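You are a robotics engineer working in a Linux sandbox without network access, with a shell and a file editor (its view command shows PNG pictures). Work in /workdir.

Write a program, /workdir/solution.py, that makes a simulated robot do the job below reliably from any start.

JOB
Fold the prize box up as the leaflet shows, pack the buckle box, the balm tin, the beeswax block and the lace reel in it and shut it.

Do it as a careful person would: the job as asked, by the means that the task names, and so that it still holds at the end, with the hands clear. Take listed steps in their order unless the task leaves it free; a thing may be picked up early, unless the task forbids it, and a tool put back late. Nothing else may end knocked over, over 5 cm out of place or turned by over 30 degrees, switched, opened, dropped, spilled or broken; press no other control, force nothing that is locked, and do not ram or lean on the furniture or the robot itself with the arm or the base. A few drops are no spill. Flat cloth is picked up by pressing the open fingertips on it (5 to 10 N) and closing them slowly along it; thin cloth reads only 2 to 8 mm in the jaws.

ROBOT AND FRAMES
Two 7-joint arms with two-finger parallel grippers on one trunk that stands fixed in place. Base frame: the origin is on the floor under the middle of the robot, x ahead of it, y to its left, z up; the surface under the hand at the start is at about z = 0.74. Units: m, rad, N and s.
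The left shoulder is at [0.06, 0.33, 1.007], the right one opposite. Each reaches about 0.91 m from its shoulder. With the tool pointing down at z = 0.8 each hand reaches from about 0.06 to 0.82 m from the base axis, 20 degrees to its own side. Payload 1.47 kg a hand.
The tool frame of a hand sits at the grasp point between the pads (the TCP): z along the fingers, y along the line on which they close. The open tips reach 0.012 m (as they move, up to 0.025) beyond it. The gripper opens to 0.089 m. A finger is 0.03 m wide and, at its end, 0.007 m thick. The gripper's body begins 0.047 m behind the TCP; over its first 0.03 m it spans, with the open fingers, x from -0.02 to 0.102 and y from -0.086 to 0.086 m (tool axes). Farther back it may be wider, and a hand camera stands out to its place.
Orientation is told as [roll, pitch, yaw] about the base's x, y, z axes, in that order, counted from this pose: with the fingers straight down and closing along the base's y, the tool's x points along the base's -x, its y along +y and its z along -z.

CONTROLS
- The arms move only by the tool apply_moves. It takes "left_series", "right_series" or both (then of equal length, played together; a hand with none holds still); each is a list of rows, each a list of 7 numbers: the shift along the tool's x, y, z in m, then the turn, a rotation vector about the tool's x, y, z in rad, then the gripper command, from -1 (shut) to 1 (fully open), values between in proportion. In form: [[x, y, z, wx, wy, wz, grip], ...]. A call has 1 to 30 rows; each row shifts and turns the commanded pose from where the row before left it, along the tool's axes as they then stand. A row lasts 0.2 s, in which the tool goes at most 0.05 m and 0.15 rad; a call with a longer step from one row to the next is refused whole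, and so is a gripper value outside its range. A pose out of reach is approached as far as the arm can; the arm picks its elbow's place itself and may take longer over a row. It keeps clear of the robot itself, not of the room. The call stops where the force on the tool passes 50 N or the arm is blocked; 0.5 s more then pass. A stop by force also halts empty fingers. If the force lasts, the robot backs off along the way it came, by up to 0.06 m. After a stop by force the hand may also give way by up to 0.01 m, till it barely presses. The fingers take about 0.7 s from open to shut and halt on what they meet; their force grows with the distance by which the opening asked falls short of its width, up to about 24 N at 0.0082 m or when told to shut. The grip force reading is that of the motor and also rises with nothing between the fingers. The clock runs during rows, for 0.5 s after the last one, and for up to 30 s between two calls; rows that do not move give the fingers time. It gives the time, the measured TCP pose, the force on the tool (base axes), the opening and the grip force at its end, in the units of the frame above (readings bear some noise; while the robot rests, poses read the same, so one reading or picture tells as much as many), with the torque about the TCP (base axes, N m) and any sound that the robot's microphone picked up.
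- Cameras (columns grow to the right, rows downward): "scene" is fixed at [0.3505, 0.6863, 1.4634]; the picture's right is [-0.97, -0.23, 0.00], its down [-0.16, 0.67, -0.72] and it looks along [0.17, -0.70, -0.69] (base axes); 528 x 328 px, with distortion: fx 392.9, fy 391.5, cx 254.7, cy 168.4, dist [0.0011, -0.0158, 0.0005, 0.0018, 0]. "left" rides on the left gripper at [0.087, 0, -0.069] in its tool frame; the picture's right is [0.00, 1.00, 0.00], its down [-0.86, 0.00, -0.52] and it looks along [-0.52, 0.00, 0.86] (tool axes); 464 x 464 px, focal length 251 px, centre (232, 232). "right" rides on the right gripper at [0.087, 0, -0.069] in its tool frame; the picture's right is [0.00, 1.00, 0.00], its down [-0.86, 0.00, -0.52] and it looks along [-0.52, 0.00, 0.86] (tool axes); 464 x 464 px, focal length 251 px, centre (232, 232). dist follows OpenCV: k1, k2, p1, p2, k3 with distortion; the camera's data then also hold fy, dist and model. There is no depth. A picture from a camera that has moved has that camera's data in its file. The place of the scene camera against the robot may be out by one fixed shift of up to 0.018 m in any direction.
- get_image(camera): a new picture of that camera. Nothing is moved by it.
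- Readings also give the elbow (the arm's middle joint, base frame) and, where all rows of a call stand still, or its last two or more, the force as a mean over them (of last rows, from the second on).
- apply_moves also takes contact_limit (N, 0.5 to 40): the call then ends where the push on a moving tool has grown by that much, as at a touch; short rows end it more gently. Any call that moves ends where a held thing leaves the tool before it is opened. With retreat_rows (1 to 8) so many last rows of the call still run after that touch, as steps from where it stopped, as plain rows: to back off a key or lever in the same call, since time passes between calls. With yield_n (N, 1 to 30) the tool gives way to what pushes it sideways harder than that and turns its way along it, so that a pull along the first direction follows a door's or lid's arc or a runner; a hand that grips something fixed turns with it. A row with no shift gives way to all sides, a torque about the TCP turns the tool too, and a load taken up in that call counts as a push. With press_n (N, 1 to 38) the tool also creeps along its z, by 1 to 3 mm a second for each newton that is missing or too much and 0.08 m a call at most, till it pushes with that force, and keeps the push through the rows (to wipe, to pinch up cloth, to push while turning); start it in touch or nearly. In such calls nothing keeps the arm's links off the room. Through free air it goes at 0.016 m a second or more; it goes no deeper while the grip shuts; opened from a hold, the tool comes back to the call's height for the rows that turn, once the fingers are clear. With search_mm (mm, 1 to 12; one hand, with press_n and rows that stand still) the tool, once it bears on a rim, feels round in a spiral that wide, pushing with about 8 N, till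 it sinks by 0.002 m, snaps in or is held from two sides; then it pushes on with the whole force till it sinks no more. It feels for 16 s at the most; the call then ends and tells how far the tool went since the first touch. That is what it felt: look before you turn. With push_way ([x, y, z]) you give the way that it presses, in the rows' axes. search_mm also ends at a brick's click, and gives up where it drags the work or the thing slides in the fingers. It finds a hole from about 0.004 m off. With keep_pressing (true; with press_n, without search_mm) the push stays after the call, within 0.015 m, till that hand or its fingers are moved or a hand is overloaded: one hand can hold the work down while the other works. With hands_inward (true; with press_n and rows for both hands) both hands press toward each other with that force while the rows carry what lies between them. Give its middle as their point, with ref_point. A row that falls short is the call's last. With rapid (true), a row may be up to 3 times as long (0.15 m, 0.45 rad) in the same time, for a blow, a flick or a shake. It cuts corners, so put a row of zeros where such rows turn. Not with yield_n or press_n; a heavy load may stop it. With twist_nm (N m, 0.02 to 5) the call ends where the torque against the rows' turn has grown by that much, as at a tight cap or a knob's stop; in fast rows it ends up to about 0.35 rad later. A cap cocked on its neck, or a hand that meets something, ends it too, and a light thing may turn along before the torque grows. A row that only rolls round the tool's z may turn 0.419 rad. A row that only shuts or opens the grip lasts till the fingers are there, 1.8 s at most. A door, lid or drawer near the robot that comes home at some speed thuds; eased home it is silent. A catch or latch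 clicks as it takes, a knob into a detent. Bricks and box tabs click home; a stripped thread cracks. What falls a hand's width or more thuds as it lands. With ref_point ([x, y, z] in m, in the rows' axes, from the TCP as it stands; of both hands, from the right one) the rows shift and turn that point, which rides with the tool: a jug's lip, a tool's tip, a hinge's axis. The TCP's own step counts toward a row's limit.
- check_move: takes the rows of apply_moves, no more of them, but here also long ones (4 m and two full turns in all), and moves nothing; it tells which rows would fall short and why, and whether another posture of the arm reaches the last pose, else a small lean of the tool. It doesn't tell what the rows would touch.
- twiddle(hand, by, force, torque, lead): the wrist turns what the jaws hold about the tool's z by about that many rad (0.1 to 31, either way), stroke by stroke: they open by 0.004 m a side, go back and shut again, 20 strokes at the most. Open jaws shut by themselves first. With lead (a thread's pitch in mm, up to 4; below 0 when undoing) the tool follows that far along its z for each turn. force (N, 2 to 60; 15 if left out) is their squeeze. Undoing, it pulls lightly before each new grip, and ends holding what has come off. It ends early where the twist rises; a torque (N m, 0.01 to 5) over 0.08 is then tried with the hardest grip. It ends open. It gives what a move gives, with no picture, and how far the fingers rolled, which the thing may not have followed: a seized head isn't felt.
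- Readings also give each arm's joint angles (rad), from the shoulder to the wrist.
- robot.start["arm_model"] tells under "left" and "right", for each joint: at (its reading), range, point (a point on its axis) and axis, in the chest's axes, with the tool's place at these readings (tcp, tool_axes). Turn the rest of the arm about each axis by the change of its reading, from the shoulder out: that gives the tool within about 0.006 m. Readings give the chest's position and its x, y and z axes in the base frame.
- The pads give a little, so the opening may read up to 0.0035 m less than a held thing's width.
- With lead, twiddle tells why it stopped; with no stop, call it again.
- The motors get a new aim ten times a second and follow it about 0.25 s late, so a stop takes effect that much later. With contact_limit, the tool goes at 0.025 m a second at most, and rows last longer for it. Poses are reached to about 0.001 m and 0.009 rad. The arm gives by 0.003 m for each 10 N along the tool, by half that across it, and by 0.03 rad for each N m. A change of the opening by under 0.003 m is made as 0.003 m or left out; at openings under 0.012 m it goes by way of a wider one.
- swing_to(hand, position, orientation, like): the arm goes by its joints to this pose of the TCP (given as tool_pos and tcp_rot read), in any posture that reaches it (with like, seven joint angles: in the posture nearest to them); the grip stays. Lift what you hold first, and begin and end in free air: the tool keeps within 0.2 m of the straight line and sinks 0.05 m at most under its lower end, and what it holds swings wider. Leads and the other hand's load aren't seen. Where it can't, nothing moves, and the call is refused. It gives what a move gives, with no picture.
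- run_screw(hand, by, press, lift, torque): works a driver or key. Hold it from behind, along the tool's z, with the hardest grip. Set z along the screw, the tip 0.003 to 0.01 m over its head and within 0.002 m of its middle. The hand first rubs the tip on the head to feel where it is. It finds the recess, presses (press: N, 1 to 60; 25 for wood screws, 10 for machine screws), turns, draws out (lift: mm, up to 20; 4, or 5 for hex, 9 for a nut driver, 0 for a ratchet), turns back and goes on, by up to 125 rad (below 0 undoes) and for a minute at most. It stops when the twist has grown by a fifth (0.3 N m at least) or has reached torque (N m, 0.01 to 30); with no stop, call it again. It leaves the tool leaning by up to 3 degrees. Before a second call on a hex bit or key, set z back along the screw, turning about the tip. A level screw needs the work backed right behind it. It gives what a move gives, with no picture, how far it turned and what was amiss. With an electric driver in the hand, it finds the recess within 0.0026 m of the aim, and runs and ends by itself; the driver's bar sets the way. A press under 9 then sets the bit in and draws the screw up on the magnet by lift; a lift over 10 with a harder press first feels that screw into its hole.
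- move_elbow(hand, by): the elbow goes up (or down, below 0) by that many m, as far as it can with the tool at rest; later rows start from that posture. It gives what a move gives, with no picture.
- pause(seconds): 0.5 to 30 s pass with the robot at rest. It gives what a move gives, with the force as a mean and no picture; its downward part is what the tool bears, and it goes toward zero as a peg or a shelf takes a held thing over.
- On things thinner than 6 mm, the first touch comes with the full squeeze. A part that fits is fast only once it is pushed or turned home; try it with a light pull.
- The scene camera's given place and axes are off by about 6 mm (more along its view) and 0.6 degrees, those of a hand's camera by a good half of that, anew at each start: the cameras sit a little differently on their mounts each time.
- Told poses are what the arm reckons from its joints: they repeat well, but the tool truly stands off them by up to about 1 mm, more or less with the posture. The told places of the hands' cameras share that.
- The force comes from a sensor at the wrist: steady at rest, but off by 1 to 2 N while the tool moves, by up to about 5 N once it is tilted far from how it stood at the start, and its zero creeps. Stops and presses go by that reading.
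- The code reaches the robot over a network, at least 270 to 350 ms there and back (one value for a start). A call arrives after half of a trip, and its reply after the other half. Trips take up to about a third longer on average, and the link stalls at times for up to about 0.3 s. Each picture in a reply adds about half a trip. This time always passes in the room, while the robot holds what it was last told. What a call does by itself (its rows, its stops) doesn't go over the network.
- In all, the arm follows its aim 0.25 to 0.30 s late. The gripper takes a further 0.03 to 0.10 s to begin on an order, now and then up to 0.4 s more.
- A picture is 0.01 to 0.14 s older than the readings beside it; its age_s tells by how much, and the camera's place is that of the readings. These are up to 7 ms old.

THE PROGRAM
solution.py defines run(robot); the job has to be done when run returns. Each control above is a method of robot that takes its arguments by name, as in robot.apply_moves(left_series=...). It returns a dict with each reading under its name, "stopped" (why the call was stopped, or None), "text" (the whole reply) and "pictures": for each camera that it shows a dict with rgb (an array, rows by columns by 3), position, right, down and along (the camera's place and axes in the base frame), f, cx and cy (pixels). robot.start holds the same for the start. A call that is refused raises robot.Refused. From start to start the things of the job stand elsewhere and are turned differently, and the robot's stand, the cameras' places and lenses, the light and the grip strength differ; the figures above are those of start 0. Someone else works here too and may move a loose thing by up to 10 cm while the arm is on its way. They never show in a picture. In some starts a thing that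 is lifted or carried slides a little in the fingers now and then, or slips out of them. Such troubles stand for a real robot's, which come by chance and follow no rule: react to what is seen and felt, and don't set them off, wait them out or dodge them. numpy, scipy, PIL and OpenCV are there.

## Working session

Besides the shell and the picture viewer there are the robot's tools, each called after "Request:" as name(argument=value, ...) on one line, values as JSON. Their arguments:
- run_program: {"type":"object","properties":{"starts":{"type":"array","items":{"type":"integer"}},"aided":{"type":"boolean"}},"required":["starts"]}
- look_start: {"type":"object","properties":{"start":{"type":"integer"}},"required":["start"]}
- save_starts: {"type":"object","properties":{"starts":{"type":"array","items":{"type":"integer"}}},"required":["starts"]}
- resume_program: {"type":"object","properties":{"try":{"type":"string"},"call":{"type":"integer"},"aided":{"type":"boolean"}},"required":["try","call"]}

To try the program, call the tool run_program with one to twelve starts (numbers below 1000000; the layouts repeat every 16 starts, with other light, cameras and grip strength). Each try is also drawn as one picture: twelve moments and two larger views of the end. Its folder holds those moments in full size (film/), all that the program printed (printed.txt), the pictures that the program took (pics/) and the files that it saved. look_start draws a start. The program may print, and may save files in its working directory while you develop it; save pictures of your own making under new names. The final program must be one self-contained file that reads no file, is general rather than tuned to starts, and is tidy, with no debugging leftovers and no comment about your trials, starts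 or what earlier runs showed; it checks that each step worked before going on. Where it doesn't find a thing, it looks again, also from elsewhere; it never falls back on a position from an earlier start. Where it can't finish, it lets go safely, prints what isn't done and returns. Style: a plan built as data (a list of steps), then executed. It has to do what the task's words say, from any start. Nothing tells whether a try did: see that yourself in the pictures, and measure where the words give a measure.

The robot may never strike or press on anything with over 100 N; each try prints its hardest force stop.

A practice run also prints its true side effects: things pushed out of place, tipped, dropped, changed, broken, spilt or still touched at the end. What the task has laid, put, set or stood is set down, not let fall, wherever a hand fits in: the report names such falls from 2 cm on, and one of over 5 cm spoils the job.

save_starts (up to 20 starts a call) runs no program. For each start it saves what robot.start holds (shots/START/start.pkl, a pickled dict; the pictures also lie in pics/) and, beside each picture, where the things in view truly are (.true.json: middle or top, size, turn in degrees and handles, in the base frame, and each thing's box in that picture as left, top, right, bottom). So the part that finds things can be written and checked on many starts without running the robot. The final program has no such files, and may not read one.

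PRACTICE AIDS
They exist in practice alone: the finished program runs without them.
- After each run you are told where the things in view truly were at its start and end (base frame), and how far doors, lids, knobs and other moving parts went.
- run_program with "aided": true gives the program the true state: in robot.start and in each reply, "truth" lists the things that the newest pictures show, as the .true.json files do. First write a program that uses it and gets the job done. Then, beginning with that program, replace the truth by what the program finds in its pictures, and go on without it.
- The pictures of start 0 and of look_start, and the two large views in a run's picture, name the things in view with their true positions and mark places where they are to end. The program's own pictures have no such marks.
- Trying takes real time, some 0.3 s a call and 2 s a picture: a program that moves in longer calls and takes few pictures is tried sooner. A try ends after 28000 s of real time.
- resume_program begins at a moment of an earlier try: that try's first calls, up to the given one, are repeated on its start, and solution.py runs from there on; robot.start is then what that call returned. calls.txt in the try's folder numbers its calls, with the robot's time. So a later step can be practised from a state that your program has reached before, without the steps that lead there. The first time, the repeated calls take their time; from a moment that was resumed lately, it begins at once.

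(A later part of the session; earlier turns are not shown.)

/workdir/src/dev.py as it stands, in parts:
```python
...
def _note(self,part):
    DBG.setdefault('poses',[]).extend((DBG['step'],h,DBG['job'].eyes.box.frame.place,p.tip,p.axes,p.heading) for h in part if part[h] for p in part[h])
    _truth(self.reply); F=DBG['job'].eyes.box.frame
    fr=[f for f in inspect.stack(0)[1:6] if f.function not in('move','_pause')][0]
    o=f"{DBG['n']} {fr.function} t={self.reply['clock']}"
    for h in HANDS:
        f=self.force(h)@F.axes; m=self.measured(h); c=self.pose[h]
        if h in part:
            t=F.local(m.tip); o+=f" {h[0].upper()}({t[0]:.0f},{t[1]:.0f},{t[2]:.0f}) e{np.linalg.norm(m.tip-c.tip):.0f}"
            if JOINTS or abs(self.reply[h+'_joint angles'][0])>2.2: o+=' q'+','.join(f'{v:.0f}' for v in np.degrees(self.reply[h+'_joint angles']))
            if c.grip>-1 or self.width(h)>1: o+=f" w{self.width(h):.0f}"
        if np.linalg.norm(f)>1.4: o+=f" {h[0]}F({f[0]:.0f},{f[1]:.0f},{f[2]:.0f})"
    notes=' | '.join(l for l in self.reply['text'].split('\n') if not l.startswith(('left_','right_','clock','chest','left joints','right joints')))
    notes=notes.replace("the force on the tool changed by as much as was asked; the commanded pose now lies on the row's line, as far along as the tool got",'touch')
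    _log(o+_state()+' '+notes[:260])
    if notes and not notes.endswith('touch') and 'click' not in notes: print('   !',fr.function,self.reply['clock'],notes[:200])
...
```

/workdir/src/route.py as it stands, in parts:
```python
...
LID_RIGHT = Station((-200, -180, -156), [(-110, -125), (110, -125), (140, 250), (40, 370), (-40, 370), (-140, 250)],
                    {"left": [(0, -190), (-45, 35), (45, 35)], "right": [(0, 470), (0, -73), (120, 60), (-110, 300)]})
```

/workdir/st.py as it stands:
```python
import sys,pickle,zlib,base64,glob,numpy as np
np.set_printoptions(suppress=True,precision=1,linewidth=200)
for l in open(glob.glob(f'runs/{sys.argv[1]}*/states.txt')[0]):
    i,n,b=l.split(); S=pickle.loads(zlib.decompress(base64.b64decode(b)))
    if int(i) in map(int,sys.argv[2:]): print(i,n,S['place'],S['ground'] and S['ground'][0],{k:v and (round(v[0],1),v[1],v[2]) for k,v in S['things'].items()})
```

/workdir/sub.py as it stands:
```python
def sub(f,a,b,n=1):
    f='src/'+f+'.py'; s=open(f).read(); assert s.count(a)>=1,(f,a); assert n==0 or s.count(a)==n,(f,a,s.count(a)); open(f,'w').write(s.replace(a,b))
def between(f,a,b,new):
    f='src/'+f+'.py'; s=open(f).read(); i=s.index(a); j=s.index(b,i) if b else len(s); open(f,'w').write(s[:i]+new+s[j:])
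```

Request:
run_program(starts=[17,29,30,38,20,21], aided=true)

```text
start 17: the program ran to its end; ended at 979 s after 384 calls; force stops 1, the hardest at 50 N; side effects: none; picture: runs/058_start17/film.png
truly, at the start (base frame, m): prize box middle [0.475, -0.101, 0.741], turned -73.0 degrees; buckle box middle [0.593, 0.257, 0.762], turned -73.0 degrees; prize box inside top [0.477, -0.1, 0.743], turned -73.0 degrees; balm tin middle [0.488, 0.224, 0.762], turned -73.0 degrees; beeswax block middle [0.518, 0.129, 0.761], turned -73.0 degrees; lace reel middle [0.623, 0.162, 0.762], turned -73.0 degrees; prize box front wall middle [0.378, -0.131, 0.741], turned to -0.0 degrees (shut 90.0, open 0.0); prize box wall top middle [0.352, -0.139, 0.741], turned to -0.0 degrees (shut 90.0, open 0.0); prize box right side middle [0.51, -0.212, 0.741], turned to 0.0 degrees (shut 90.0, open 0.0); prize box inner wall middle [0.326, -0.147, 0.741], turned to -0.0 degrees (shut 90.0, open 0.0); prize box right front ear middle [0.412, -0.242, 0.741], turned to -0.0 degrees (shut 90.0, open 0.0); prize box left side middle [0.441, 0.01, 0.741], turned to 0.0 degrees (shut 90.0, open 0.0); prize box back wall middle [0.572, -0.071, 0.741], turned to -0.0 degrees (shut 90.0, open 0.0); prize box left front ear middle [0.343, -0.021, 0.741], turned to -0.0 degrees (shut 90.0, open 0.0); prize box right back ear middle [0.606, -0.182, 0.741], turned to 0.0 degrees (shut 90.0, open 0.0); prize box left back ear middle [0.537, 0.04, 0.741], turned to 0.0 degrees (shut 90.0, open 0.0)
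truly, at the end (base frame, m): prize box middle [0.441, -0.119, 0.741], turned -180.0 degrees; balm tin middle [0.483, -0.15, 0.753], turned -27.0 degrees; lace reel middle [0.397, -0.094, 0.753], turned -27.0 degrees; prize box back wall middle [0.441, -0.197, 0.766], turned to 87.2 degrees (shut 90.0, open 0.0); prize box lid middle [0.441, -0.127, 0.794], turned to 90.2 degrees (shut 90.0, open 0.0); prize box left side middle [0.533, -0.119, 0.766], turned to 89.9 degrees (shut 90.0, open 0.0); small prize board middle [0.56, 0.194, 0.746], turned -73.0 degrees; prize box right lid wing middle [0.356, -0.123, 0.775], turned to 94.7 degrees (shut 90.0, open 0.0); prize box right side middle [0.349, -0.119, 0.766], turned to 89.2 degrees (shut 90.0, open 0.0); prize box lid flap middle [0.441, -0.054, 0.777], turned to 89.0 degrees (shut 90.0, open 0.0); prize box wall top middle [0.441, -0.046, 0.791], turned to 85.2 degrees (shut 90.0, open 0.0); prize box front wall middle [0.441, -0.042, 0.766], turned to 89.4 degrees (shut 90.0, open 0.0)
truly, parts that move: prize box front wall turns from 90 (shut) to 0 (open) degrees: -0 at the start, -0 to 90.6 on the way, 89.4 at the end; prize box wall top turns from 90 (shut) to 0 (open) degrees: -0 at the start, -1.5 to 98.1 on the way, 85.2 at the end; prize box right side turns from 90 (shut) to 0 (open) degrees: 0 at the start, 0 to 155.9 on the way, 89.2 at the end; prize box inner wall turns from 90 (shut) to 0 (open) degrees: -0 at the start, -2.1 to 103.2 on the way, 93.9 at the end; prize box right front ear turns from 90 (shut) to 0 (open) degrees: -0 at the start, -62.9 to 139 on the way, 89.6 at the end; prize box left side turns from 90 (shut) to 0 (open) degrees: 0 at the start, 0 to 154.3 on the way, 89.9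 at the end; prize box back wall turns from 90 (shut) to 0 (open) degrees: -0 at the start, -0 to 90.5 on the way, 87.2 at the end; prize box left front ear turns from 90 (shut) to 0 (open) degrees: -0 at the start, -57.7 to 146.6 on the way, 89.6 at the end
pick 820.2 stops so far: 1, the hardest at 50 N
   ! pick 822.3 stops so far: 1, the hardest at 50 N
   ! pack 826.2 stops so far: 1, the hardest at 50 N
   ! pack 831.9 stops so far: 1, the hardest at 50 N
   ! go 834.8 stops so far: 1, the hardest at 50 N
   ! go 839.9 stops so far: 1, the hardest at 50 N
   ! unwind 842.5 stops so far: 1, the hardest at 50 N
   ! pick 846.2 stops so far: 1, the hardest at 50 N
   ! pick 849.1 stops so far: 1, the hardest at 50 N
   ! pick 851.2 stops so far: 1, the hardest at 50 N
   ! pick 853.6 stops so far: 1, the hardest at 50 N
   ! pack 857.3 stops so far: 1, the hardest at 50 N
   ! pack 862.8 stops so far: 1, the hardest at 50 N
   ! go 866.0 stops so far: 1, the hardest at 50 N
   ! go 871.4 stops so far: 1, the hardest at 50 N
   ! pick 874.5 stops so far: 1, the hardest at 50 N
   ! pick 877.2 stops so far: 1, the hardest at 50 N
   ! pick 879.3 stops so far: 1, the hardest at 50 N
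   ! pick 881.4 stops so far: 1, the hardest at 50 N
   ! pack 885.3 stops so far: 1, the hardest at 50 N
   ! pack 890.8 stops so far: 1, the hardest at 50 N
   ! go 893.9 stops so far: 1, the hardest at 50 N
   ! go 899.1 stops so far: 1, the hardest at 50 N
   ! pick 902.8 stops so far: 1, the hardest at 50 N
   ! pick 905.9 stops so far: 1, the hardest at 50 N
   ! pick 907.9 stops so far: 1, the hardest at 50 N
   ! pick 910.0 stops so far: 1, the hardest at 50 N
   ! pack 913.5 stops so far: 1, the hardest at 50 N
   ! pack 919.1 stops so far: 1, the hardest at 50 N
   ! go 922.8 stops so far: 1, the hardest at 50 N
   ! shut 927.4 stops so far: 1, the hardest at 50 N
   ! shut 934.3 stops so far: 1, the hardest at 50 N
   ! shut 936.0 stops so far: 1, the hardest at 50 N
   ! shut 939.5 stops so far: 1, the hardest at 50 N
   ! shut 941.6 stops so far: 1, the hardest at 50 N
   ! shut 943.3 stops so far: 1, the hardest at 50 N
   ! shut 945.0 stops so far: 1, the hardest at 50 N
   ! shut 947.4 stops so far: 1, the hardest at 50 N
   ! shut 950.7 stops so far: 1, the hardest at 50 N
   ! shut 953.7 stops so far: 1, the hardest at 50 N
   ! shut 960.6 stops so far: 1, the hardest at 50 N
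   ! shut 962.6 stops so far: 1, the hardest at 50 N
   ! go 964.9 stops so far: 1, the hardest at 50 N
   ! go 968.1 stops so far: 1, the hardest at 50 N
   ! go 977.1 stops so far: 1, the hardest at 50 N
   ! unwind 978.3 stops so far: 1, the hardest at 50 N
  look 384 t=978 [ 441. -119. -180.] s=0.00/0 err(0.1,-0.2,-0.4) BW=88/87 FL=74/89

start 29: the program ran to its end; ended at 975 s after 382 calls; force stops 0; side effects: none; picture: runs/058_start29/film.png
truly, at the start (base frame, m): prize box middle [0.493, -0.141, 0.741], turned -109.0 degrees; buckle box middle [0.765, 0.209, 0.762], turned -105.0 degrees; prize box inside top [0.495, -0.142, 0.743], turned -109.0 degrees; balm tin middle [0.659, 0.237, 0.762], turned -105.0 degrees; beeswax block middle [0.633, 0.141, 0.761], turned -105.0 degrees; lace reel middle [0.739, 0.112, 0.762], turned -105.0 degrees; prize box right back ear middle [0.551, -0.284, 0.741], turned to 0.0 degrees (shut 90.0, open 0.0); prize box back wall middle [0.589, -0.174, 0.741], turned to -0.0 degrees (shut 90.0, open 0.0); prize box right lid wing middle [0.648, -0.306, 0.741], turned to 0.0 degrees (shut 90.0, open 0.0); prize box right side middle [0.455, -0.251, 0.741], turned to 0.0 degrees (shut 90.0, open 0.0); prize box lid middle [0.68, -0.205, 0.741], turned to 0.0 degrees (shut 90.0, open 0.0); prize box left back ear middle [0.626, -0.064, 0.741], turned to 0.0 degrees (shut 90.0, open 0.0); prize box left lid wing middle [0.717, -0.106, 0.741], turned to 0.0 degrees (shut 90.0, open 0.0); prize box lid flap middle [0.766, -0.235, 0.741], turned to 0.0 degrees (shut 90.0, open 0.0); prize box left side middle [0.531, -0.031, 0.741], turned to 0.0 degrees (shut 90.0, open 0.0); prize box right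 front ear middle [0.359, -0.218, 0.741], turned to -0.0 degrees (shut 90.0, open 0.0)
truly, at the end (base frame, m): prize box middle [0.446, -0.12, 0.741], turned 180.0 degrees; lace reel middle [0.402, -0.095, 0.753], turned 179.0 degrees; prize box back wall middle [0.446, -0.197, 0.766], turned to 87.2 degrees (shut 90.0, open 0.0); prize box lid middle [0.446, -0.127, 0.794], turned to 90.0 degrees (shut 90.0, open 0.0); prize box left side middle [0.538, -0.12, 0.766], turned to 90.0 degrees (shut 90.0, open 0.0); prize box right lid wing middle [0.361, -0.123, 0.775], turned to 95.0 degrees (shut 90.0, open 0.0); prize box right side middle [0.355, -0.119, 0.766], turned to 89.2 degrees (shut 90.0, open 0.0); prize box lid flap middle [0.447, -0.054, 0.777], turned to 89.1 degrees (shut 90.0, open 0.0); prize box wall top middle [0.447, -0.046, 0.791], turned to 88.5 degrees (shut 90.0, open 0.0); prize box left front ear middle [0.509, -0.046, 0.766], turned to 89.6 degrees (shut 90.0, open 0.0); prize box front wall middle [0.447, -0.043, 0.766], turned to 89.4 degrees (shut 90.0, open 0.0); small prize board middle [0.703, 0.173, 0.746], turned -105.0 degrees
truly, parts that move: prize box right back ear turns from 90 (shut) to 0 (open) degrees: 0 at the start, -57 to 145.4 on the way, 89.4 at the end; prize box back wall turns from 90 (shut) to 0 (open) degrees: -0 at the start, -0.1 to 90.5 on the way, 87.2 at the end; prize box right lid wing turns from 90 (shut) to 0 (open) degrees: 0 at the start, 0 to 158.7 on the way, 95 at the end; prize box right side turns from 90 (shut) to 0 (open) degrees: 0 at the start, 0 to 154.1 on the way, 89.2 at the end; prize box lid turns from 90 (shut) to 0 (open) degrees: 0 at the start, -2.3 to 90.2 on the way, 90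 at the end; prize box left back ear turns from 90 (shut) to 0 (open) degrees: 0 at the start, -57.1 to 147.6 on the way, 89.4 at the end; prize box left lid wing turns from 90 (shut) to 0 (open) degrees: 0 at the start, 0 to 155.2 on the way, 92.7 at the end; prize box lid flap turns from 90 (shut) to 0 (open) degrees: 0 at the start, 0 to 125.6 on the way, 89.1 at the end
   ! fold 82.8 stopped in row 3 (left hand): the held thing left the tool; the commanded pose is now the measured one
pack the buckle box: the buckle box is not between the fingers
  look 382 t=975 [ 447. -119. -180.] s=0.00/0 err(-1.1,-0.9,-0.4) RBE=81/89 BW=88/87 FL=74/89

start 30: the program ran to its end; ended at 987 s after 389 calls; force stops 0; side effects: none; picture: runs/058_start30/film.png
truly, at the start (base frame, m): prize box middle [0.599, -0.128, 0.741], turned 136.0 degrees; buckle box middle [0.624, 0.174, 0.762], turned 47.0 degrees; prize box inside top [0.598, -0.129, 0.743], turned 136.0 degrees; balm tin middle [0.705, 0.1, 0.762], turned 47.0 degrees; beeswax block middle [0.773, 0.173, 0.761], turned 47.0 degrees; lace reel middle [0.692, 0.248, 0.762], turned 47.0 degrees; prize box right back ear middle [0.445, -0.119, 0.741], turned to 0.0 degrees (shut 90.0, open 0.0); prize box right side middle [0.516, -0.046, 0.741], turned to 0.0 degrees (shut 90.0, open 0.0); prize box right lid wing middle [0.383, -0.197, 0.741], turned to 0.0 degrees (shut 90.0, open 0.0); prize box back wall middle [0.528, -0.2, 0.741], turned to -0.0 degrees (shut 90.0, open 0.0); prize box lid middle [0.461, -0.269, 0.741], turned to -0.0 degrees (shut 90.0, open 0.0); prize box right front ear middle [0.587, 0.027, 0.741], turned to -0.0 degrees (shut 90.0, open 0.0); prize box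 front wall middle [0.67, -0.055, 0.741], turned to -0.0 degrees (shut 90.0, open 0.0); prize box lid flap middle [0.397, -0.334, 0.741], turned to 0.0 degrees (shut 90.0, open 0.0); prize box left back ear middle [0.611, -0.281, 0.741], turned to 0.0 degrees (shut 90.0, open 0.0); prize box left lid wing middle [0.534, -0.345, 0.741], turned to 0.0 degrees (shut 90.0, open 0.0)
truly, at the end (base frame, m): prize box middle [0.492, -0.112, 0.741], turned 180.0 degrees; lace reel middle [0.449, -0.09, 0.753], turned 92.0 degrees; prize box back wall middle [0.492, -0.19, 0.766], turned to 87.2 degrees (shut 90.0, open 0.0); prize box lid middle [0.492, -0.12, 0.795], turned to 89.5 degrees (shut 90.0, open 0.0); prize box left side middle [0.584, -0.113, 0.766], turned to 89.2 degrees (shut 90.0, open 0.0); prize box right lid wing middle [0.406, -0.115, 0.776], turned to 93.7 degrees (shut 90.0, open 0.0); prize box right side middle [0.4, -0.112, 0.766], turned to 89.2 degrees (shut 90.0, open 0.0); prize box front wall middle [0.492, -0.035, 0.766], turned to 89.4 degrees (shut 90.0, open 0.0); small prize board middle [0.695, 0.177, 0.746], turned 47.0 degrees
truly, parts that move: prize box right back ear turns from 90 (shut) to 0 (open) degrees: 0 at the start, -57.4 to 142.4 on the way, 89.4 at the end; prize box right side turns from 90 (shut) to 0 (open) degrees: 0 at the start, 0 to 154.2 on the way, 89.2 at the end; prize box right lid wing turns from 90 (shut) to 0 (open) degrees: 0 at the start, 0 to 156.7 on the way, 93.7 at the end; prize box back wall turns from 90 (shut) to 0 (open) degrees: -0 at the start, -0.1 to 90.5 on the way, 87.2 at the end; prize box lid turns from 90 (shut) to 0 (open) degrees: -0 at the start, -3 to 89.6 on the way, 89.5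 at the end; prize box right front ear turns from 90 (shut) to 0 (open) degrees: -0 at the start, -57.4 to 145.8 on the way, 89.6 at the end; prize box front wall turns from 90 (shut) to 0 (open) degrees: -0 at the start, -0 to 90.7 on the way, 89.4 at the end; prize box lid flap turns from 90 (shut) to 0 (open) degrees: 0 at the start, 0 to 125.5 on the way, 89.4 at the end
  look 389 t=986 [ 494. -113. -181.] s=0.00/0 err(-2.2,1.2,-0.6) RBE=83/89 BW=88/87 FL=74/89

start 38: the program ran to its end; ended at 832 s after 319 calls; force stops 0; side effects: none; picture: runs/058_start38/film.png
truly, at the start (base frame, m): prize box middle [0.367, -0.328, 0.741], turned -153.0 degrees; buckle box middle [0.571, 0.062, 0.762], turned -118.0 degrees; prize box inside top [0.368, -0.33, 0.743], turned -153.0 degrees; balm tin middle [0.474, 0.115, 0.762], turned -118.0 degrees; beeswax block middle [0.427, 0.027, 0.761], turned -118.0 degrees; lace reel middle [0.524, -0.026, 0.762], turned -118.0 degrees; prize box left side middle [0.47, -0.275, 0.741], turned to 0.0 degrees (shut 90.0, open 0.0); prize box left back ear middle [0.516, -0.365, 0.741], turned to 0.0 degrees (shut 90.0, open 0.0); prize box back wall middle [0.414, -0.418, 0.741], turned to -0.0 degrees (shut 90.0, open 0.0); prize box left front ear middle [0.423, -0.184, 0.741], turned to -0.0 degrees (shut 90.0, open 0.0); prize box front wall middle [0.321, -0.238, 0.741], turned to -0.0 degrees (shut 90.0, open 0.0); small prize board middle [0.503, 0.042, 0.746], turned -118.0 degrees; prize box wall top middle [0.308, -0.214, 0.741], turned to -0.0 degrees (shut 90.0, open 0.0); prize box right side middle [0.264, -0.382, 0.741], turned to 0.0 degrees (shut 90.0, open 0.0); prize box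 inner wall middle [0.295, -0.189, 0.741], turned to -0.0 degrees (shut 90.0, open 0.0); prize box left lid wing middle [0.553, -0.458, 0.741], turned to 0.0 degrees (shut 90.0, open 0.0)
truly, at the end (base frame, m): prize box middle [0.389, -0.215, 0.741], turned -160.0 degrees; buckle box middle [0.571, 0.062, 0.762], turned -118.0 degrees; prize box inside top [0.39, -0.217, 0.743], turned -160.0 degrees; beeswax block middle [0.427, 0.027, 0.761], turned -118.0 degrees; lace reel middle [0.524, -0.026, 0.762], turned -118.0 degrees; prize box right lid wing middle [0.376, -0.43, 0.776], turned to 93.6 degrees (shut 90.0, open 0.0); prize box lid flap middle [0.488, -0.485, 0.769], turned to 0.8 degrees (shut 90.0, open 0.0); prize box lid middle [0.456, -0.4, 0.757], turned to -1.2 degrees (shut 90.0, open 0.0); small prize board middle [0.503, 0.042, 0.746], turned -118.0 degrees; prize box left lid wing middle [0.538, -0.371, 0.776], turned to 92.7 degrees (shut 90.0, open 0.0); prize box right back ear middle [0.355, -0.31, 0.766], turned to 82.0 degrees (shut 90.0, open 0.0); prize box left front ear middle [0.422, -0.125, 0.766], turned to 89.6 degrees (shut 90.0, open 0.0); prize box wall top middle [0.364, -0.146, 0.791], turned to 89.2 degrees (shut 90.0, open 0.0); prize box back wall middle [0.424, -0.31, 0.745], turned to 8.3 degrees (shut 90.0, open 0.0); prize box front wall middle [0.363, -0.143, 0.766], turned to 89.4 degrees (shut 90.0, open 0.0); prize box inner wall middle [0.365, -0.15, 0.766], turned to 90.0 degrees (shut 90.0, open 0.0)
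truly, parts that move: prize box left side turns from 90 (shut) to 0 (open) degrees: 0 at the start, 0 to 152.4 on the way, 89.9 at the end; prize box left back ear turns from 90 (shut) to 0 (open) degrees: 0 at the start, -50.9 to 147.2 on the way, 84 at the end; prize box back wall turns from 90 (shut) to 0 (open) degrees: -0 at the start, -0.2 to 88.9 on the way, 8.3 at the end; prize box left front ear turns from 90 (shut) to 0 (open) degrees: -0 at the start, -51 to 144.4 on the way, 89.6 at the end; prize box front wall turns from 90 (shut) to 0 (open) degrees: -0 at the start, -0 to 90.9 on the way, 89.4 at the end; prize box wall top turns from 90 (shut) to 0 (open) degrees: -0 at the start, -0 to 97.7 on the way, 89.2 at the end; prize box right side turns from 90 (shut) to 0 (open) degrees: 0 at the start, 0 to 155.7 on the way, 89.4 at the end; prize box inner wall turns from 90 (shut) to 0 (open) degrees: -0 at the start, -0 to 109.2 on the way, 90 at the end
  look 26 t=70 [ 379. -304.  -79.] s=0.91/965 err(1.7,-6.2,0.1)
   ! press 716.5 left hand out of reach, approached as far as the arm can: row 12 (row 12: the arm is stretched; short by 0.01 m and 0.0 rad)
fold up the flap: the left hand did not reach its place
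   ! press 737.9 left hand out of reach, approached as far as the arm can: row 12 (row 12: the arm is stretched; short by 0.01 m and 0.0 rad)
fold up the flap: the left hand did not reach its place
   ! press 761.3 left hand out of reach, approached as far as the arm can: row 12 (row 12: the arm is stretched; short by 0.01 m and 0.0 rad)
fold up the flap: the left hand did not reach its place
   ! press 780.3 left hand out of reach, approached as far as the arm can: row 12 (row 12: the arm is stretched; short by 0.009 m and 0.0 rad)
fold up the flap: the left hand did not reach its place
   ! press 803.0 left hand out of reach, approached as far as the arm can: row 12 (row 12: the arm is stretched; short by 0.009 m and 0.0 rad)
fold up the flap: the left hand did not reach its place
   ! press 822.2 left hand out of reach, approached as far as the arm can: row 12 (row 12: the arm is stretched; short by 0.009 m and 0.0 rad)
fold up the flap: the left hand did not reach its place
Not done: fold up the flap; raise the lid; pack the buckle box; pack the balm tin; pack the beeswax block; pack the lace reel; shut the lid

start 20: the program ran to its end; ended at 930 s after 358 calls; force stops 0; side effects: none; picture: runs/058_start20/film.png
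truly, at the start (base frame, m): prize box middle [0.524, -0.051, 0.741], turned -161.0 degrees; buckle box middle [0.615, 0.403, 0.762], turned -39.0 degrees; prize box inside top [0.524, -0.052, 0.743], turned -161.0 degrees; balm tin middle [0.546, 0.317, 0.762], turned -39.0 degrees; beeswax block middle [0.624, 0.255, 0.761], turned -39.0 degrees; lace reel middle [0.693, 0.341, 0.762], turned -39.0 degrees; prize box front wall middle [0.491, 0.045, 0.741], turned to -0.0 degrees (shut 90.0, open 0.0); prize box wall top middle [0.482, 0.071, 0.741], turned to -0.0 degrees (shut 90.0, open 0.0); prize box right front ear middle [0.381, 0.009, 0.741], turned to -0.0 degrees (shut 90.0, open 0.0); prize box right side middle [0.414, -0.088, 0.741], turned to 0.0 degrees (shut 90.0, open 0.0); prize box inner wall middle [0.473, 0.097, 0.741], turned to -0.0 degrees (shut 90.0, open 0.0); prize box left front ear middle [0.6, 0.084, 0.741], turned to -0.0 degrees (shut 90.0, open 0.0); prize box left side middle [0.634, -0.013, 0.741], turned to 0.0 degrees (shut 90.0, open 0.0); prize box back wall middle [0.556, -0.147, 0.741], turned to -0.0 degrees (shut 90.0, open 0.0); prize box right back ear middle [0.447, -0.184, 0.741], turned to 0.0 degrees (shut 90.0, open 0.0); prize box left back ear middle [0.666, -0.109, 0.741], turned to 0.0 degrees (shut 90.0, open 0.0)
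truly, at the end (base frame, m): prize box middle [0.488, -0.021, 0.741], turned 180.0 degrees; balm tin middle [0.528, -0.052, 0.753], turned 7.0 degrees; lace reel middle [0.443, 0.005, 0.753], turned 6.0 degrees; prize box back wall middle [0.488, -0.099, 0.766], turned to 87.2 degrees (shut 90.0, open 0.0); prize box lid middle [0.488, -0.029, 0.794], turned to 90.1 degrees (shut 90.0, open 0.0); prize box left side middle [0.58, -0.022, 0.766], turned to 89.9 degrees (shut 90.0, open 0.0); small prize board middle [0.623, 0.333, 0.746], turned -39.0 degrees; prize box right lid wing middle [0.402, -0.024, 0.775], turned to 92.7 degrees (shut 90.0, open 0.0); prize box right side middle [0.396, -0.021, 0.766], turned to 89.5 degrees (shut 90.0, open 0.0); prize box wall top middle [0.488, 0.052, 0.791], turned to 88.8 degrees (shut 90.0, open 0.0); prize box front wall middle [0.488, 0.055, 0.766], turned to 89.4 degrees (shut 90.0, open 0.0)
truly, parts that move: prize box front wall turns from 90 (shut) to 0 (open) degrees: -0 at the start, -0 to 90.8 on the way, 89.4 at the end; prize box wall top turns from 90 (shut) to 0 (open) degrees: -0 at the start, -0 to 97.9 on the way, 88.8 at the end; prize box right front ear turns from 90 (shut) to 0 (open) degrees: -0 at the start, -52.1 to 140.1 on the way, 89.6 at the end; prize box right side turns from 90 (shut) to 0 (open) degrees: 0 at the start, 0 to 152.7 on the way, 89.5 at the end; prize box inner wall turns from 90 (shut) to 0 (open) degrees: -0 at the start, -0.1 to 103.3 on the way, 90.3 at the end; prize box left front ear turns from 90 (shut) to 0 (open) degrees: -0 at the start, -61.8 to 145.1 on the way, 89.6 at the end; prize box left side turns from 90 (shut) to 0 (open) degrees: 0 at the start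, 0 to 155.6 on the way, 89.9 at the end; prize box back wall turns from 90 (shut) to 0 (open) degrees: -0 at the start, -0 to 90.5 on the way, 87.2 at the end
  look 358 t=930 [ 488.  -21. -181.] s=0.00/0 err(-0.4,-0.2,-0.6) LBE=82/89 BW=88/87 FL=74/89

start 21: the program ran to its end; ended at 981 s after 379 calls; force stops 1, the hardest at 50 N; side effects: none; picture: runs/058_start21/film.png
truly, at the start (base frame, m): prize box middle [0.469, -0.157, 0.741], turned -111.0 degrees; buckle box middle [0.633, 0.221, 0.762], turned -136.0 degrees; prize box inside top [0.47, -0.157, 0.743], turned -111.0 degrees; balm tin middle [0.556, 0.3, 0.762], turned -136.0 degrees; beeswax block middle [0.484, 0.23, 0.761], turned -136.0 degrees; lace reel middle [0.561, 0.151, 0.762], turned -136.0 degrees; prize box front wall middle [0.374, -0.121, 0.741], turned to -0.0 degrees (shut 90.0, open 0.0); prize box left side middle [0.509, -0.048, 0.741], turned to 0.0 degrees (shut 90.0, open 0.0); prize box left front ear middle [0.414, -0.012, 0.741], turned to -0.0 degrees (shut 90.0, open 0.0); prize box wall top middle [0.348, -0.111, 0.741], turned to -0.0 degrees (shut 90.0, open 0.0); prize box inner wall middle [0.322, -0.101, 0.741], turned to -0.0 degrees (shut 90.0, open 0.0); prize box back wall middle [0.563, -0.192, 0.741], turned to -0.0 degrees (shut 90.0, open 0.0); prize box left back ear middle [0.604, -0.084, 0.741], turned to 0.0 degrees (shut 90.0, open 0.0); prize box right side middle [0.428, -0.265, 0.741], turned to 0.0 degrees (shut 90.0, open 0.0); prize box right front ear middle [0.332, -0.229, 0.741], turned to -0.0 degrees (shut 90.0, open 0.0); prize box right back ear middle [0.522, -0.301, 0.741], turned to 0.0 degrees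 (shut 90.0, open 0.0)
truly, at the end (base frame, m): prize box middle [0.359, -0.115, 0.741], turned 180.0 degrees; buckle box middle [0.395, -0.09, 0.753], turned 1.0 degrees; balm tin middle [0.402, -0.149, 0.753], turned -91.0 degrees; beeswax block middle [0.322, -0.146, 0.752], turned 0.0 degrees; lace reel middle [0.315, -0.091, 0.753], turned -91.0 degrees; prize box back wall middle [0.359, -0.193, 0.766], turned to 87.2 degrees (shut 90.0, open 0.0); prize box lid middle [0.359, -0.123, 0.794], turned to 89.7 degrees (shut 90.0, open 0.0); prize box left side middle [0.451, -0.116, 0.766], turned to 89.2 degrees (shut 90.0, open 0.0); prize box right lid wing middle [0.273, -0.118, 0.776], turned to 92.8 degrees (shut 90.0, open 0.0); prize box right side middle [0.268, -0.115, 0.766], turned to 89.5 degrees (shut 90.0, open 0.0); prize box wall top middle [0.36, -0.042, 0.791], turned to 85.5 degrees (shut 90.0, open 0.0); small prize board middle [0.562, 0.222, 0.746], turned -136.0 degrees; prize box front wall middle [0.36, -0.038, 0.766], turned to 89.4 degrees (shut 90.0, open 0.0)
truly, parts that move: prize box front wall turns from 90 (shut) to 0 (open) degrees: -0 at the start, -0 to 90.8 on the way, 89.4 at the end; prize box left side turns from 90 (shut) to 0 (open) degrees: 0 at the start, 0 to 154.3 on the way, 89.2 at the end; prize box left front ear turns from 90 (shut) to 0 (open) degrees: -0 at the start, -57.6 to 140.6 on the way, 89.6 at the end; prize box wall top turns from 90 (shut) to 0 (open) degrees: -0 at the start, -0.4 to 98.1 on the way, 85.5 at the end; prize box inner wall turns from 90 (shut) to 0 (open) degrees: -0 at the start, -0.9 to 99.2 on the way, 93.6 at the end; prize box back wall turns from 90 (shut) to 0 (open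) degrees: -0 at the start, -0.1 to 90.5 on the way, 87.2 at the end; prize box left back ear turns from 90 (shut) to 0 (open) degrees: 0 at the start, -57.6 to 144.1 on the way, 89.4 at the end; prize box right side turns from 90 (shut) to 0 (open) degrees: 0 at the start, 0 to 153.1 on the way, 89.5 at the end
ck 820.7 stops so far: 1, the hardest at 50 N
   ! pack 826.1 stops so far: 1, the hardest at 50 N
   ! pack 831.7 stops so far: 1, the hardest at 50 N
   ! go 834.4 stops so far: 1, the hardest at 50 N
   ! go 839.3 stops so far: 1, the hardest at 50 N
   ! unwind 841.6 stops so far: 1, the hardest at 50 N
   ! pick 845.0 stops so far: 1, the hardest at 50 N
   ! pick 848.1 stops so far: 1, the hardest at 50 N
   ! pick 850.1 stops so far: 1, the hardest at 50 N
   ! pick 852.2 stops so far: 1, the hardest at 50 N
   ! pack 856.4 stops so far: 1, the hardest at 50 N
   ! pack 862.0 stops so far: 1, the hardest at 50 N
   ! go 865.1 stops so far: 1, the hardest at 50 N
   ! go 870.1 stops so far: 1, the hardest at 50 N
   ! pick 873.0 stops so far: 1, the hardest at 50 N
   ! pick 876.0 stops so far: 1, the hardest at 50 N
   ! pick 878.3 stops so far: 1, the hardest at 50 N
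   ! pick 880.4 stops so far: 1, the hardest at 50 N
   ! pack 885.9 stops so far: 1, the hardest at 50 N
   ! pack 891.3 stops so far: 1, the hardest at 50 N
   ! go 894.4 stops so far: 1, the hardest at 50 N
   ! unwind 896.6 stops so far: 1, the hardest at 50 N
   ! go 902.0 stops so far: 1, the hardest at 50 N
   ! pick 905.8 stops so far: 1, the hardest at 50 N
   ! pick 909.2 stops so far: 1, the hardest at 50 N
   ! pick 911.3 stops so far: 1, the hardest at 50 N
   ! pick 913.3 stops so far: 1, the hardest at 50 N
   ! pack 916.9 stops so far: 1, the hardest at 50 N
   ! pack 922.5 stops so far: 1, the hardest at 50 N
   ! go 925.4 stops so far: 1, the hardest at 50 N
   ! shut 929.9 stops so far: 1, the hardest at 50 N
   ! shut 936.8 stops so far: 1, the hardest at 50 N
   ! shut 938.5 stops so far: 1, the hardest at 50 N
   ! shut 942.0 stops so far: 1, the hardest at 50 N
   ! shut 944.1 stops so far: 1, the hardest at 50 N
   ! shut 945.8 stops so far: 1, the hardest at 50 N
   ! shut 947.5 stops so far: 1, the hardest at 50 N
   ! shut 949.9 stops so far: 1, the hardest at 50 N
   ! shut 953.2 stops so far: 1, the hardest at 50 N
   ! shut 956.4 stops so far: 1, the hardest at 50 N
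   ! shut 963.2 stops so far: 1, the hardest at 50 N
   ! shut 965.0 stops so far: 1, the hardest at 50 N
   ! go 967.4 stops so far: 1, the hardest at 50 N
   ! go 969.9 stops so far: 1, the hardest at 50 N
   ! go 977.6 stops so far: 1, the hardest at 50 N
   ! unwind 979.9 stops so far: 1, the hardest at 50 N
  look 379 t=980 [ 359. -117. -181.] s=0.00/0 err(-0.0,2.3,-0.5) BW=88/87 FL=75/89
```

```bash
cd /workdir; python - <<'E'
from sub import *
sub('dev',"('left_','right_','clock','chest','left joints','right joints')","('left_','right_','clock','chest','left joints','right joints','stops so far','force stops so far')")
E
for s in 17 21; do echo == $s; M=runs/058_start$s/moves.txt; n=$(grep -n "stops so far" $M | head -1 | cut -d: -f1); sed -n "$((n-22)),$((n+14))p" $M | sed 's/stops so far.*//' | cut -c1-210; grep -v "stops so far" runs/058_start$s/printed.txt | cut -c1-200; done; grep -m1 "stops so far" runs/058_start17/moves.txt | cut -c1-400
```

```text
== 17
    felt -3.7 5.6
124 lift_front t=331.6 lF(1,2,26) R(0,-86,89) e1 w57 rF(1,-1,-1) box(4,3) -1/0 RS=85 LS=88 RFE=84 LFE=86 FW=57 WT=9 IW=8 
125 lift_front t=333.5 lF(1,2,26) R(0,-55,96) e1 w50 rF(-1,-2,0) box(4,3) -1/0 RFE=88 LFE=89 FW=81 WT=7 IW=6 
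126 lift_front t=336.2 lF(1,2,26) R(-0,-16,78) e1 w41 rF(0,-3,2) box(4,3) -1/0 RFE=93 LFE=91 FW=91 WT=47 IW=13 
127 lift_front t=338.1 lF(1,2,26) rF(0,-3,2) box(4,3) -1/0 
128 lift_front t=340.8 lF(1,2,26) R(-0,-100,108) e0 w40 box(4,3) -1/0 RFE=83 LFE=85 FW=49 WT=23 IW=1 
129 lift_front t=342.2 lF(1,2,26) R(0,-100,108) e1 box(4,3) -1/0 
130 lock_front t=346.6 lF(1,2,26) R(33,-146,59) e1 box(4,3) 0/0 
131 lock_front t=353.6 lF(1,1,26) R(33,-21,58) e1 rF(0,-1,3) box(4,3) 0/0 RS=87 RFE=96 LFE=93 FW=91 WT=74 IW=11 
132 lock_front t=356.8 lF(1,2,26) R(33,-29,13) e4 rF(1,1,4) box(3,3) 0/0 RS=91 LS=90 RFE=92 LFE=92 WT=98 IW=52 
133 lock_front t=358.1 L(34,42,10) e24 lF(1,1,26) R(33,-32,10) e4 rF(-0,2,3) box(3,3) 0/0 RFE=90 IW=57 
134 lock_front t=359.4 L(34,42,10) e24 lF(0,1,26) R(33,-32,9) e6 rF(1,5,4) box(3,3) 0/0 LFE=90 IW=58 
135 lock_front t=360.7 L(34,42,10) e24 lF(-1,-1,27) R(33,-33,9) e9 rF(2,7,8) box(3,3) 0/0 
136 lock_front t=362.0 L(34,42,10) e23 lF(-1,-1,27) R(33,-34,9) e12 rF(2,9,11) box(3,3) 0/0 IW=60 
137 lock_front t=363.3 L(34,42,10) e23 lF(-2,-3,28) R(33,-35,9) e15 rF(3,13,11) box(3,3) 0/0 FW=89 IW=62 
138 lock_front t=364.6 L(34,42,10) e23 lF(-3,-4,28) R(33,-35,9) e18 rF(3,16,14) box(3,3) 0/0 WT=96 
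139 lock_front t=365.9 L(34,42,10) e23 lF(-3,-6,29) R(33,-36,9) e20 rF(5,19,14) box(4,3) -1/0 
140 lock_front t=367.2 L(34,42,10) e23 lF(-4,-7,30) R(33,-36,9) e23 rF(5,23,14) box(4,3) -1/0 IW=64 
141 lock_front t=368.5 L(34,41,10) e23 lF(-6,-10,32) R(33,-39,9) e24 rF(4,23,14) box(4,2) -1/0 WT=88 IW=75 
142 lock_front t=369.8 L(34,41,10) e23 lF(-6,-10,32) R(33,-41,9) e25 rF(5,24,15) box(4,2) -1/0 WT=83 IW=83 
143 lock_front t=371.0 L(34,41,10) e23 lF(-6,-11,32) R(33,-43,9) e25 rF(5,24,15) box(4,2) -1/0 WT=77 IW=92 
144 lock_front t=372.3 L(34,41,10) e23 lF(-6,-11,32) R(33,-48,9) e23 rF(5,24,14) box(4,2) -1/0 WT=71 IW=103 
145 lock_front t=373.8 L(33,41,10) e23 lF(-1,0,2) R(33,-53,7) e20 box(3,-4) -1/0 WT=80 IW=99 
146 let_go t=377.1 L(8,67,81) e1 R(33,-53,91) e1 box(4,-3) -1/0 heard: click, click | 
147 withdraw t=380.7 L(-308,19,200) e1 box(4,-3) -1/0 
148 withdraw t=384.4 R(310,-19,200) e1 box(4,-3) -1/0 
149 withdraw t=386.5 L(-309,19,200) e1 box(4,-3) -1/0 
150 go t=389.2 L(-309,19,200) e0 R(64,60,219) e0 box(4,-3) -1/0 
152 go t=392.5 L(-309,19,200) e1 R(-22,110,237) e1 box(4,-3) -1/0 
  look 153 t=392 [ 461. -123.  -87.] s=0.84/2188 err(-1.7,-0.1,-0.1) RS=92/91 RFE=88/90 FW=33/90 WT=56/80 IW=5/99
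154 square t=401.6 L(-133,1,21) e1 R(132,-1,22) e1 box(2,0) 0/0 
155 square t=404.1 L(-108,-0,37) e0 R(107,1,37) e1 box(-0,0) 0/0 
156 square t=406.0 L(-124,-0,79) e1 R(124,0,80) e1 box(-0,0) 0/0 
157 press t=410.3 L(31,38,15) e0 box(-0,0) 0/0 
158 press t=411.8 L(32,40,10) e7 lF(-3,-1,10) box(1,0) 0/0 
159 press t=413.1 L(33,41,10) e13 lF(-6,-4,19) box(2,1) 0/0 
160 press t=414.4 L(33,41,10) e19 lF(-9,-7,28) box(2,1) 0/0 
roll the front over and lock its tabs: stopped in row 2 (left hand): the force on the tool passed its limit at 50 N (the readings are from after the stop); the commanded pose is now the measured one
  look 153 t=392 [ 461. -123.  -87.] s=0.84/2188 err(-1.7,-0.1,-0.1) RS=92/91 RFE=88/90 FW=33/90 WT=56/80 IW=5/99
  look 384 t=978 [ 441. -119. -180.] s=0.00/0 err(0.1,-0.2,-0.4) BW=88/87 FL=74/89
== 21
121 catch t=330.7 L(33,40,9) e18 lF(-1,-3,28) R(-0,-148,1) e1 w56 rF(-0,-1,0) box(1,2) -0/0 
122 catch t=332.0 L(33,40,9) e18 lF(-0,-1,26) R(0,-147,0) e3 w58 rF(-1,-10,1) box(1,2) -0/0 
    felt -2.1 4.5
123 lift_front t=337.3 lF(0,-1,26) R(0,-87,91) e1 w56 box(1,3) -0/0 RS=87 LS=85 RFE=86 LFE=85 FW=58 WT=9 IW=8 
124 lift_front t=339.2 lF(0,-1,26) R(0,-56,97) e1 w51 box(1,3) -0/0 RFE=88 LFE=88 FW=80 WT=7 IW=6 
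125 lift_front t=342.1 lF(0,-1,26) R(-0,-17,79) e1 w40 rF(1,-2,3) box(1,3) -0/0 RFE=92 LFE=93 FW=91 WT=46 IW=13 
126 lift_front t=344.0 lF(0,-1,26) rF(0,-2,2) box(1,3) -0/0 
127 lift_front t=346.7 lF(0,-1,26) R(0,-102,109) e1 w40 box(1,3) -0/0 RFE=84 LFE=83 FW=49 WT=22 IW=1 
128 lift_front t=348.1 lF(0,-1,26) R(0,-102,109) e1 box(1,3) -0/0 
129 lock_front t=352.5 lF(0,-1,26) R(33,-147,60) e1 box(1,3) -0/0 
130 lock_front t=359.4 lF(0,-0,26) R(33,-21,58) e3 rF(1,-1,3) box(1,3) -0/0 RFE=97 LFE=97 FW=91 WT=71 IW=13 
131 lock_front t=362.7 lF(1,0,26) R(32,-30,13) e5 rF(-0,1,4) box(1,3) -0/0 RS=90 LS=90 RFE=92 LFE=91 WT=98 IW=52 
132 lock_front t=364.0 L(33,41,9) e18 lF(0,-0,26) R(32,-33,11) e4 rF(0,3,3) box(1,3) -0/0 LFE=90 IW=57 
133 lock_front t=365.3 L(33,41,9) e18 lF(0,-0,26) R(32,-33,10) e7 rF(2,6,6) box(1,3) -0/0 RFE=90 
134 lock_front t=366.6 L(33,41,9) e18 lF(-1,-2,27) R(32,-34,9) e10 rF(4,10,10) box(1,3) -0/0 IW=59 
135 lock_front t=367.9 L(33,41,9) e18 lF(-1,-4,28) R(31,-35,9) e13 rF(5,13,12) box(1,3) -0/0 FW=89 IW=61 
136 lock_front t=369.3 L(33,41,9) e17 lF(-2,-5,29) R(31,-35,8) e16 rF(5,17,13) box(1,3) -0/0 
137 lock_front t=370.6 L(33,41,9) e17 lF(-2,-7,30) R(31,-36,8) e18 rF(7,21,15) box(1,2) -0/0 WT=96 IW=63 
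138 lock_front t=371.9 L(33,40,9) e17 lF(-4,-9,31) R(31,-37,8) e21 rF(8,25,15) box(1,2) -0/0 
139 lock_front t=373.2 L(33,40,9) e17 lF(-5,-12,32) R(30,-38,8) e22 rF(9,28,16) box(1,2) -0/0 WT=92 IW=69 
140 lock_front t=374.5 L(33,39,9) e17 lF(-5,-13,32) R(30,-42,8) e22 rF(9,26,17) box(1,1) -0/0 WT=82 IW=84 
141 lock_front t=375.8 L(33,39,9) e17 lF(-5,-13,32) R(30,-46,8) e20 rF(8,25,14) box(1,1) -0/0 WT=74 IW=97 
142 lock_front t=377.5 L(33,41,10) e18 R(30,-54,5) e14 box(2,-3) -0/0 WT=80 IW=99 
143 let_go t=380.8 L(8,65,80) e2 lF(1,-1,-1) R(31,-53,91) e2 box(2,-3) -0/0 heard: click, click | 
144 withdraw t=383.5 L(-309,-22,200) e2 box(2,-3) -0/0 
145 withdraw t=386.8 R(309,20,200) e0 box(2,-3) -0/0 
146 withdraw t=388.1 L(-309,-19,200) e1 box(2,-3) -0/0 
147 go t=390.6 L(-309,-20,200) e1 R(63,60,219) e1 box(2,-3) -0/0 
149 go t=393.1 L(-309,-19,200) e0 R(-23,110,236) e0 box(2,-3) -0/0 
  look 150 t=393 [361. -92. -94.] s=0.93/1971 err(1.6,-0.3,-0.2) RS=92/90 LBE=85/82 FW=65/90 WT=25/80 IW=0/99
151 square t=401.4 L(-133,-1,21) e1 R(133,-0,21) e0 box(-2,0) 0/0 
152 square t=403.9 L(-108,-1,37) e1 R(108,1,37) e1 box(0,0) 0/0 
153 square t=405.8 L(-124,0,80) e1 R(124,-0,80) e1 box(0,0) 0/0 
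154 press t=410.0 L(31,38,15) e1 lF(1,-1,0) box(0,0) 0/0 
155 press t=411.5 L(32,39,9) e6 lF(-3,-3,13) box(1,1) 0/0 
156 press t=412.8 L(32,39,9) e12 lF(-7,-6,24) box(1,2) 0/0 
157 press t=414.1 L(33,39,9) e16 lF(-9,-8,31) box(2,2) 0/0 
roll the front over and lock its tabs: stopped in row 2 (left hand): the force on the tool passed its limit at 50 N (the readings are from after the stop); the commanded pose is now the measured one
  look 150 t=393 [361. -92. -94.] s=0.93/1971 err(1.6,-0.3,-0.2) RS=92/90 LBE=85/82 FW=65/90 WT=25/80 IW=0/99
  look 379 t=980 [ 359. -117. -181.] s=0.00/0 err(-0.0,2.3,-0.5) BW=88/87 FL=75/89
145 lock_front t=373.8 L(33,41,10) e23 lF(-1,0,2) R(33,-53,7) e20 box(3,-4) -1/0 WT=80 IW=99 stops so far: 1, the hardest at 50 N | stopped in row 2 (left hand): the force on the tool passed its limit at 50 N (the readings are from after the stop); the commanded pose is now the measured one
```

```bash
cd /workdir; M=runs/058_start29/moves.txt; sed -n '/^\[11\]/,/^\[12\]/p' $M | cut -c1-190;  M=runs/058_start38/moves.txt; sed -n '/^\[9\]/,$p' $M | cut -c1-190 | head -12; python st.py 058_start38 1 2 4 5 7 9 | cut -c1-60
```

```text
[11] pack the buckle box (call 301) q-2,-12,21,129,5,62,16 q6,-11,7,122,1,68,13
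302 go t=778.3 L(-252,-338,150) e1 R(-1,310,201) e2 box(-0,2) 0/0 
304 pick t=781.4 L(-317,-330,82) e2 w88 box(-0,2) 0/0 
    felt 0.6 12.0 346.0 6.0 66.0 88.0
306 pick t=784.8 L(-317,-330,42) e1 w88 box(-0,2) 0/0 
307 pick t=787.0 L(-318,-329,21) e9 w88 lF(0,-0,2) box(-0,2) 0/0 stopped in row 6 (left hand): touch
308 pick t=789.4 L(-318,-328,29) e8 w58 lF(1,-0,10) box(-0,2) 0/0 
309 let_go t=792.9 L(-312,-330,90) e0 w74 R(-0,310,201) e0 box(-0,2) 0/0 
310 withdraw t=795.7 L(2,-310,200) e1 w74 box(-0,2) 0/0 
311 withdraw t=797.1 R(-2,310,200) e1 box(-0,2) 0/0 
312 withdraw t=798.4 L(2,-310,200) e0 w74 box(-0,2) 0/0 
313 go t=801.7 L(2,-311,200) e1 R(63,60,220) e1 box(-0,2) 0/0 
  look 314 t=802 [ 446. -118. -180.] s=0.99/1017 err(0.1,-1.6,-0.2) RW=94/95 LW=90/93
315 go t=806.0 L(-254,-339,149) e1 R(-2,310,200) e1 box(-0,2) 0/0 
317 pick t=809.0 L(-289,-326,81) e1 w89 box(-0,2) 0/0 
    felt 0.4 12.0 343.0 0.0 66.0 88.0
319 pick t=812.5 L(-289,-326,42) e1 w89 box(-0,2) 0/0 
320 pick t=814.8 L(-288,-327,11) e1 w89 box(-0,2) 0/0 
321 pick t=816.9 L(-288,-327,11) e1 w65 box(-0,2) 0/0 
322 pack t=821.6 L(-35,-26,31) e1 w65 box(-0,2) 0/0 
323 pack t=824.5 L(-35,-25,2) e9 w65 box(-0,2) 0/0 stopped in row 10 (left hand): touch
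324 pack t=827.2 L(-34,-26,90) e1 w73 box(-0,2) 0/0 
325 go t=831.0 L(2,-310,199) e1 R(63,61,219) e1 box(-0,2) 0/0 
  look 326 t=831 [ 446. -119. -180.] s=0.97/1040 err(-0.3,-1.1,-0.4)
[12] pack the balm tin (call 326) q27,-11,-6,129,-1,62,111 q9,-35,18,148,6,54,22
[9] fold up the flap (call 262) q28,-13,19,130,5,62,44 q-9,-19,18,130,6,69,-85
263 pinch t=699.1 L(0,-73,17) e1 w36 R(201,4,200) e1 box(0,1) 0/0 
264 pinch t=701.0 L(0,-73,18) e1 w10 box(-1,1) 0/0 
265 slide t=706.3 L(-133,36,18) e1 w10 box(-64,62) -70/0 
266 unpinch t=708.8 L(-0,-74,75) e1 w36 box(-1,-1) 0/0 
267 go t=711.3 L(-106,-292,199) e1 R(64,60,219) e1 box(-1,-1) 0/0 
  look 268 t=711 [ 388. -215. -160.] s=0.98/1242 err(0.8,-0.1,0.2)
269 press t=716.5 L(-2,186,133) e123 R(0,293,23) e1 w50 box(-0,1) -0/1 left hand out of reach, approached as far as the arm can: row 12 (row 12: the arm is stretched; short by 0.01 m and 0.0
270 let_go t=720.2 L(-2,186,131) e2 R(-0,297,90) e1 w50 box(-0,1) -0/0 
271 withdraw t=724.0 L(-108,-290,199) e2 box(-0,1) -0/0 
272 withdraw t=726.5 R(104,286,199) e1 w50 box(-0,1) -0/0 
273 withdraw t=727.8 L(-107,-290,200) e1 box(-0,1) -0/0 
1 60 [ 385.1 -302.5  -78.7] 220.0 {'buckle box': (np.float64
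2 87 [ 386.1 -304.2  -78.6] 220.0 {'buckle box': (np.float64
4 128 [ 377.1 -312.7  -74.1] 220.0 {'buckle box': (np.float6
5 176 [ 358.8 -178.1 -114. ] 220.0 {'buckle box': (np.float6
7 202 [ 393.5 -190.7 -195.2] 220.0 {'buckle box': (np.float6
9 262 [ 327.  -279.8  -90.1] 220.0 {'buckle box': (np.float6
```

```bash
cd /workdir; cat t7.py; python - <<'E'
from sub import *
sub('route','"left": [(0, -190), (-45, 35), (45, 35)]','"left": [(0, -190), (-45, 35), (76, 90)]')
E
python t7.py 058 057_start25 057_start28 2>&1 | cut -c1-200
```

```text
exec(open('off.py').read())
import zlib,base64
def ground(run):
    S=pickle.loads(zlib.decompress(base64.b64decode(open(glob.glob(f'runs/{run}*/states.txt')[0]).readlines()[1].split()[2])))
    g=Ground.__new__(Ground); g.edge,g.map=S['ground'][0],S['ground'][1].astype(float); return g,S
ims=[]
for run in sys.argv[1:]:
    g,S=ground(run); f=Frame(900,0,0); im=cv2.cvtColor((np.clip(g.map,-1,1)*60+150).astype(np.uint8),cv2.COLOR_GRAY2BGR); im[:int((g.edge-100)/4)]//=2
    im=cv2.resize(im,None,fx=2,fy=2)
    print(run,g.edge)
    for st,col in ((FRONT_NEAR,(0,0,255)),(AT_EDGE,(0,200,255)),(LID_FAR,(0,160,0)),(LID_RIGHT,(255,0,0))):
        p=st.goal(g,f); print('  ',p,st.wants(g,p)); f=Frame(*p)
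        cv2.polylines(im,[((placed(p,st.area[:-len(st.area)//6])-GRID[0,0,:2])/2)[:,::-1].astype(np.int32)],True,col)
        f=Frame(p[0]+300,p[1],0)
    ims.append(np.ascontiguousarray(im[::-1,::-1]))
mont(ims,2,1)
058 312.0
   [ 454. -120.  -90.] [ -24.   -45.5  -80.   -57.7 -267.4 -214.  -181.9  -74.6 -194. ]
   [ 448. -120.  -90.] [ -36.   -39.5  -80.   -48.2 -263.4 -313.  -304.4  -35.9 -100.   -22. ]
   [454. -96. -90.] [ -20.   -45.5  -80.   -19.6 -315.4 -246.   -83.2 -392.9 -524. ]
   [ 520.  -80. -180.] [ -24.   -96.5  -80.   -21.9 -291.9 -309.  -122.8 -171.5 -265. ]
057_start25 364.0
   [502. -80. -90.] [ -20.   -41.5  -80.   -41.4 -267.9 -262.  -127.1 -134.9 -242. ]
   [502. -80. -90.] [ -28.   -41.5  -80.   -26.1 -287.4 -367.  -244.9 -102.7 -154.   -20. ]
   [ 490. -136.  -78.] [ -12.   -12.1  -32.   -12.7 -382.1 -283.6  -20.2 -448.1 -579.2]
   [ 568.  -24. -180.] [ -26.   -92.5  -80.   -18.9 -315.8 -357.   -61.2 -241.4 -313. ]
057_start28 220.0
   [ 406. -144.  -94.] [ -14.   -83.3  -96.   -70.9 -257.1 -170.4 -242.8  -17.9 -139.7]
   [ 358. -120. -102.] [ -28.   -24.1  -96.   -91.3 -222.1 -257.3 -425.4  -19.3  -14.7  -16.5]
   [ 412. -168.  -90.] [ -20.   -95.5  -80.   -18.5 -352.8 -204.  -130.9 -341.1 -482. ]
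   [ 484. -120. -180.] [ -20.  -152.5  -80.   -20.3 -279.4 -273.  -153.5 -121.  -229. ]
```

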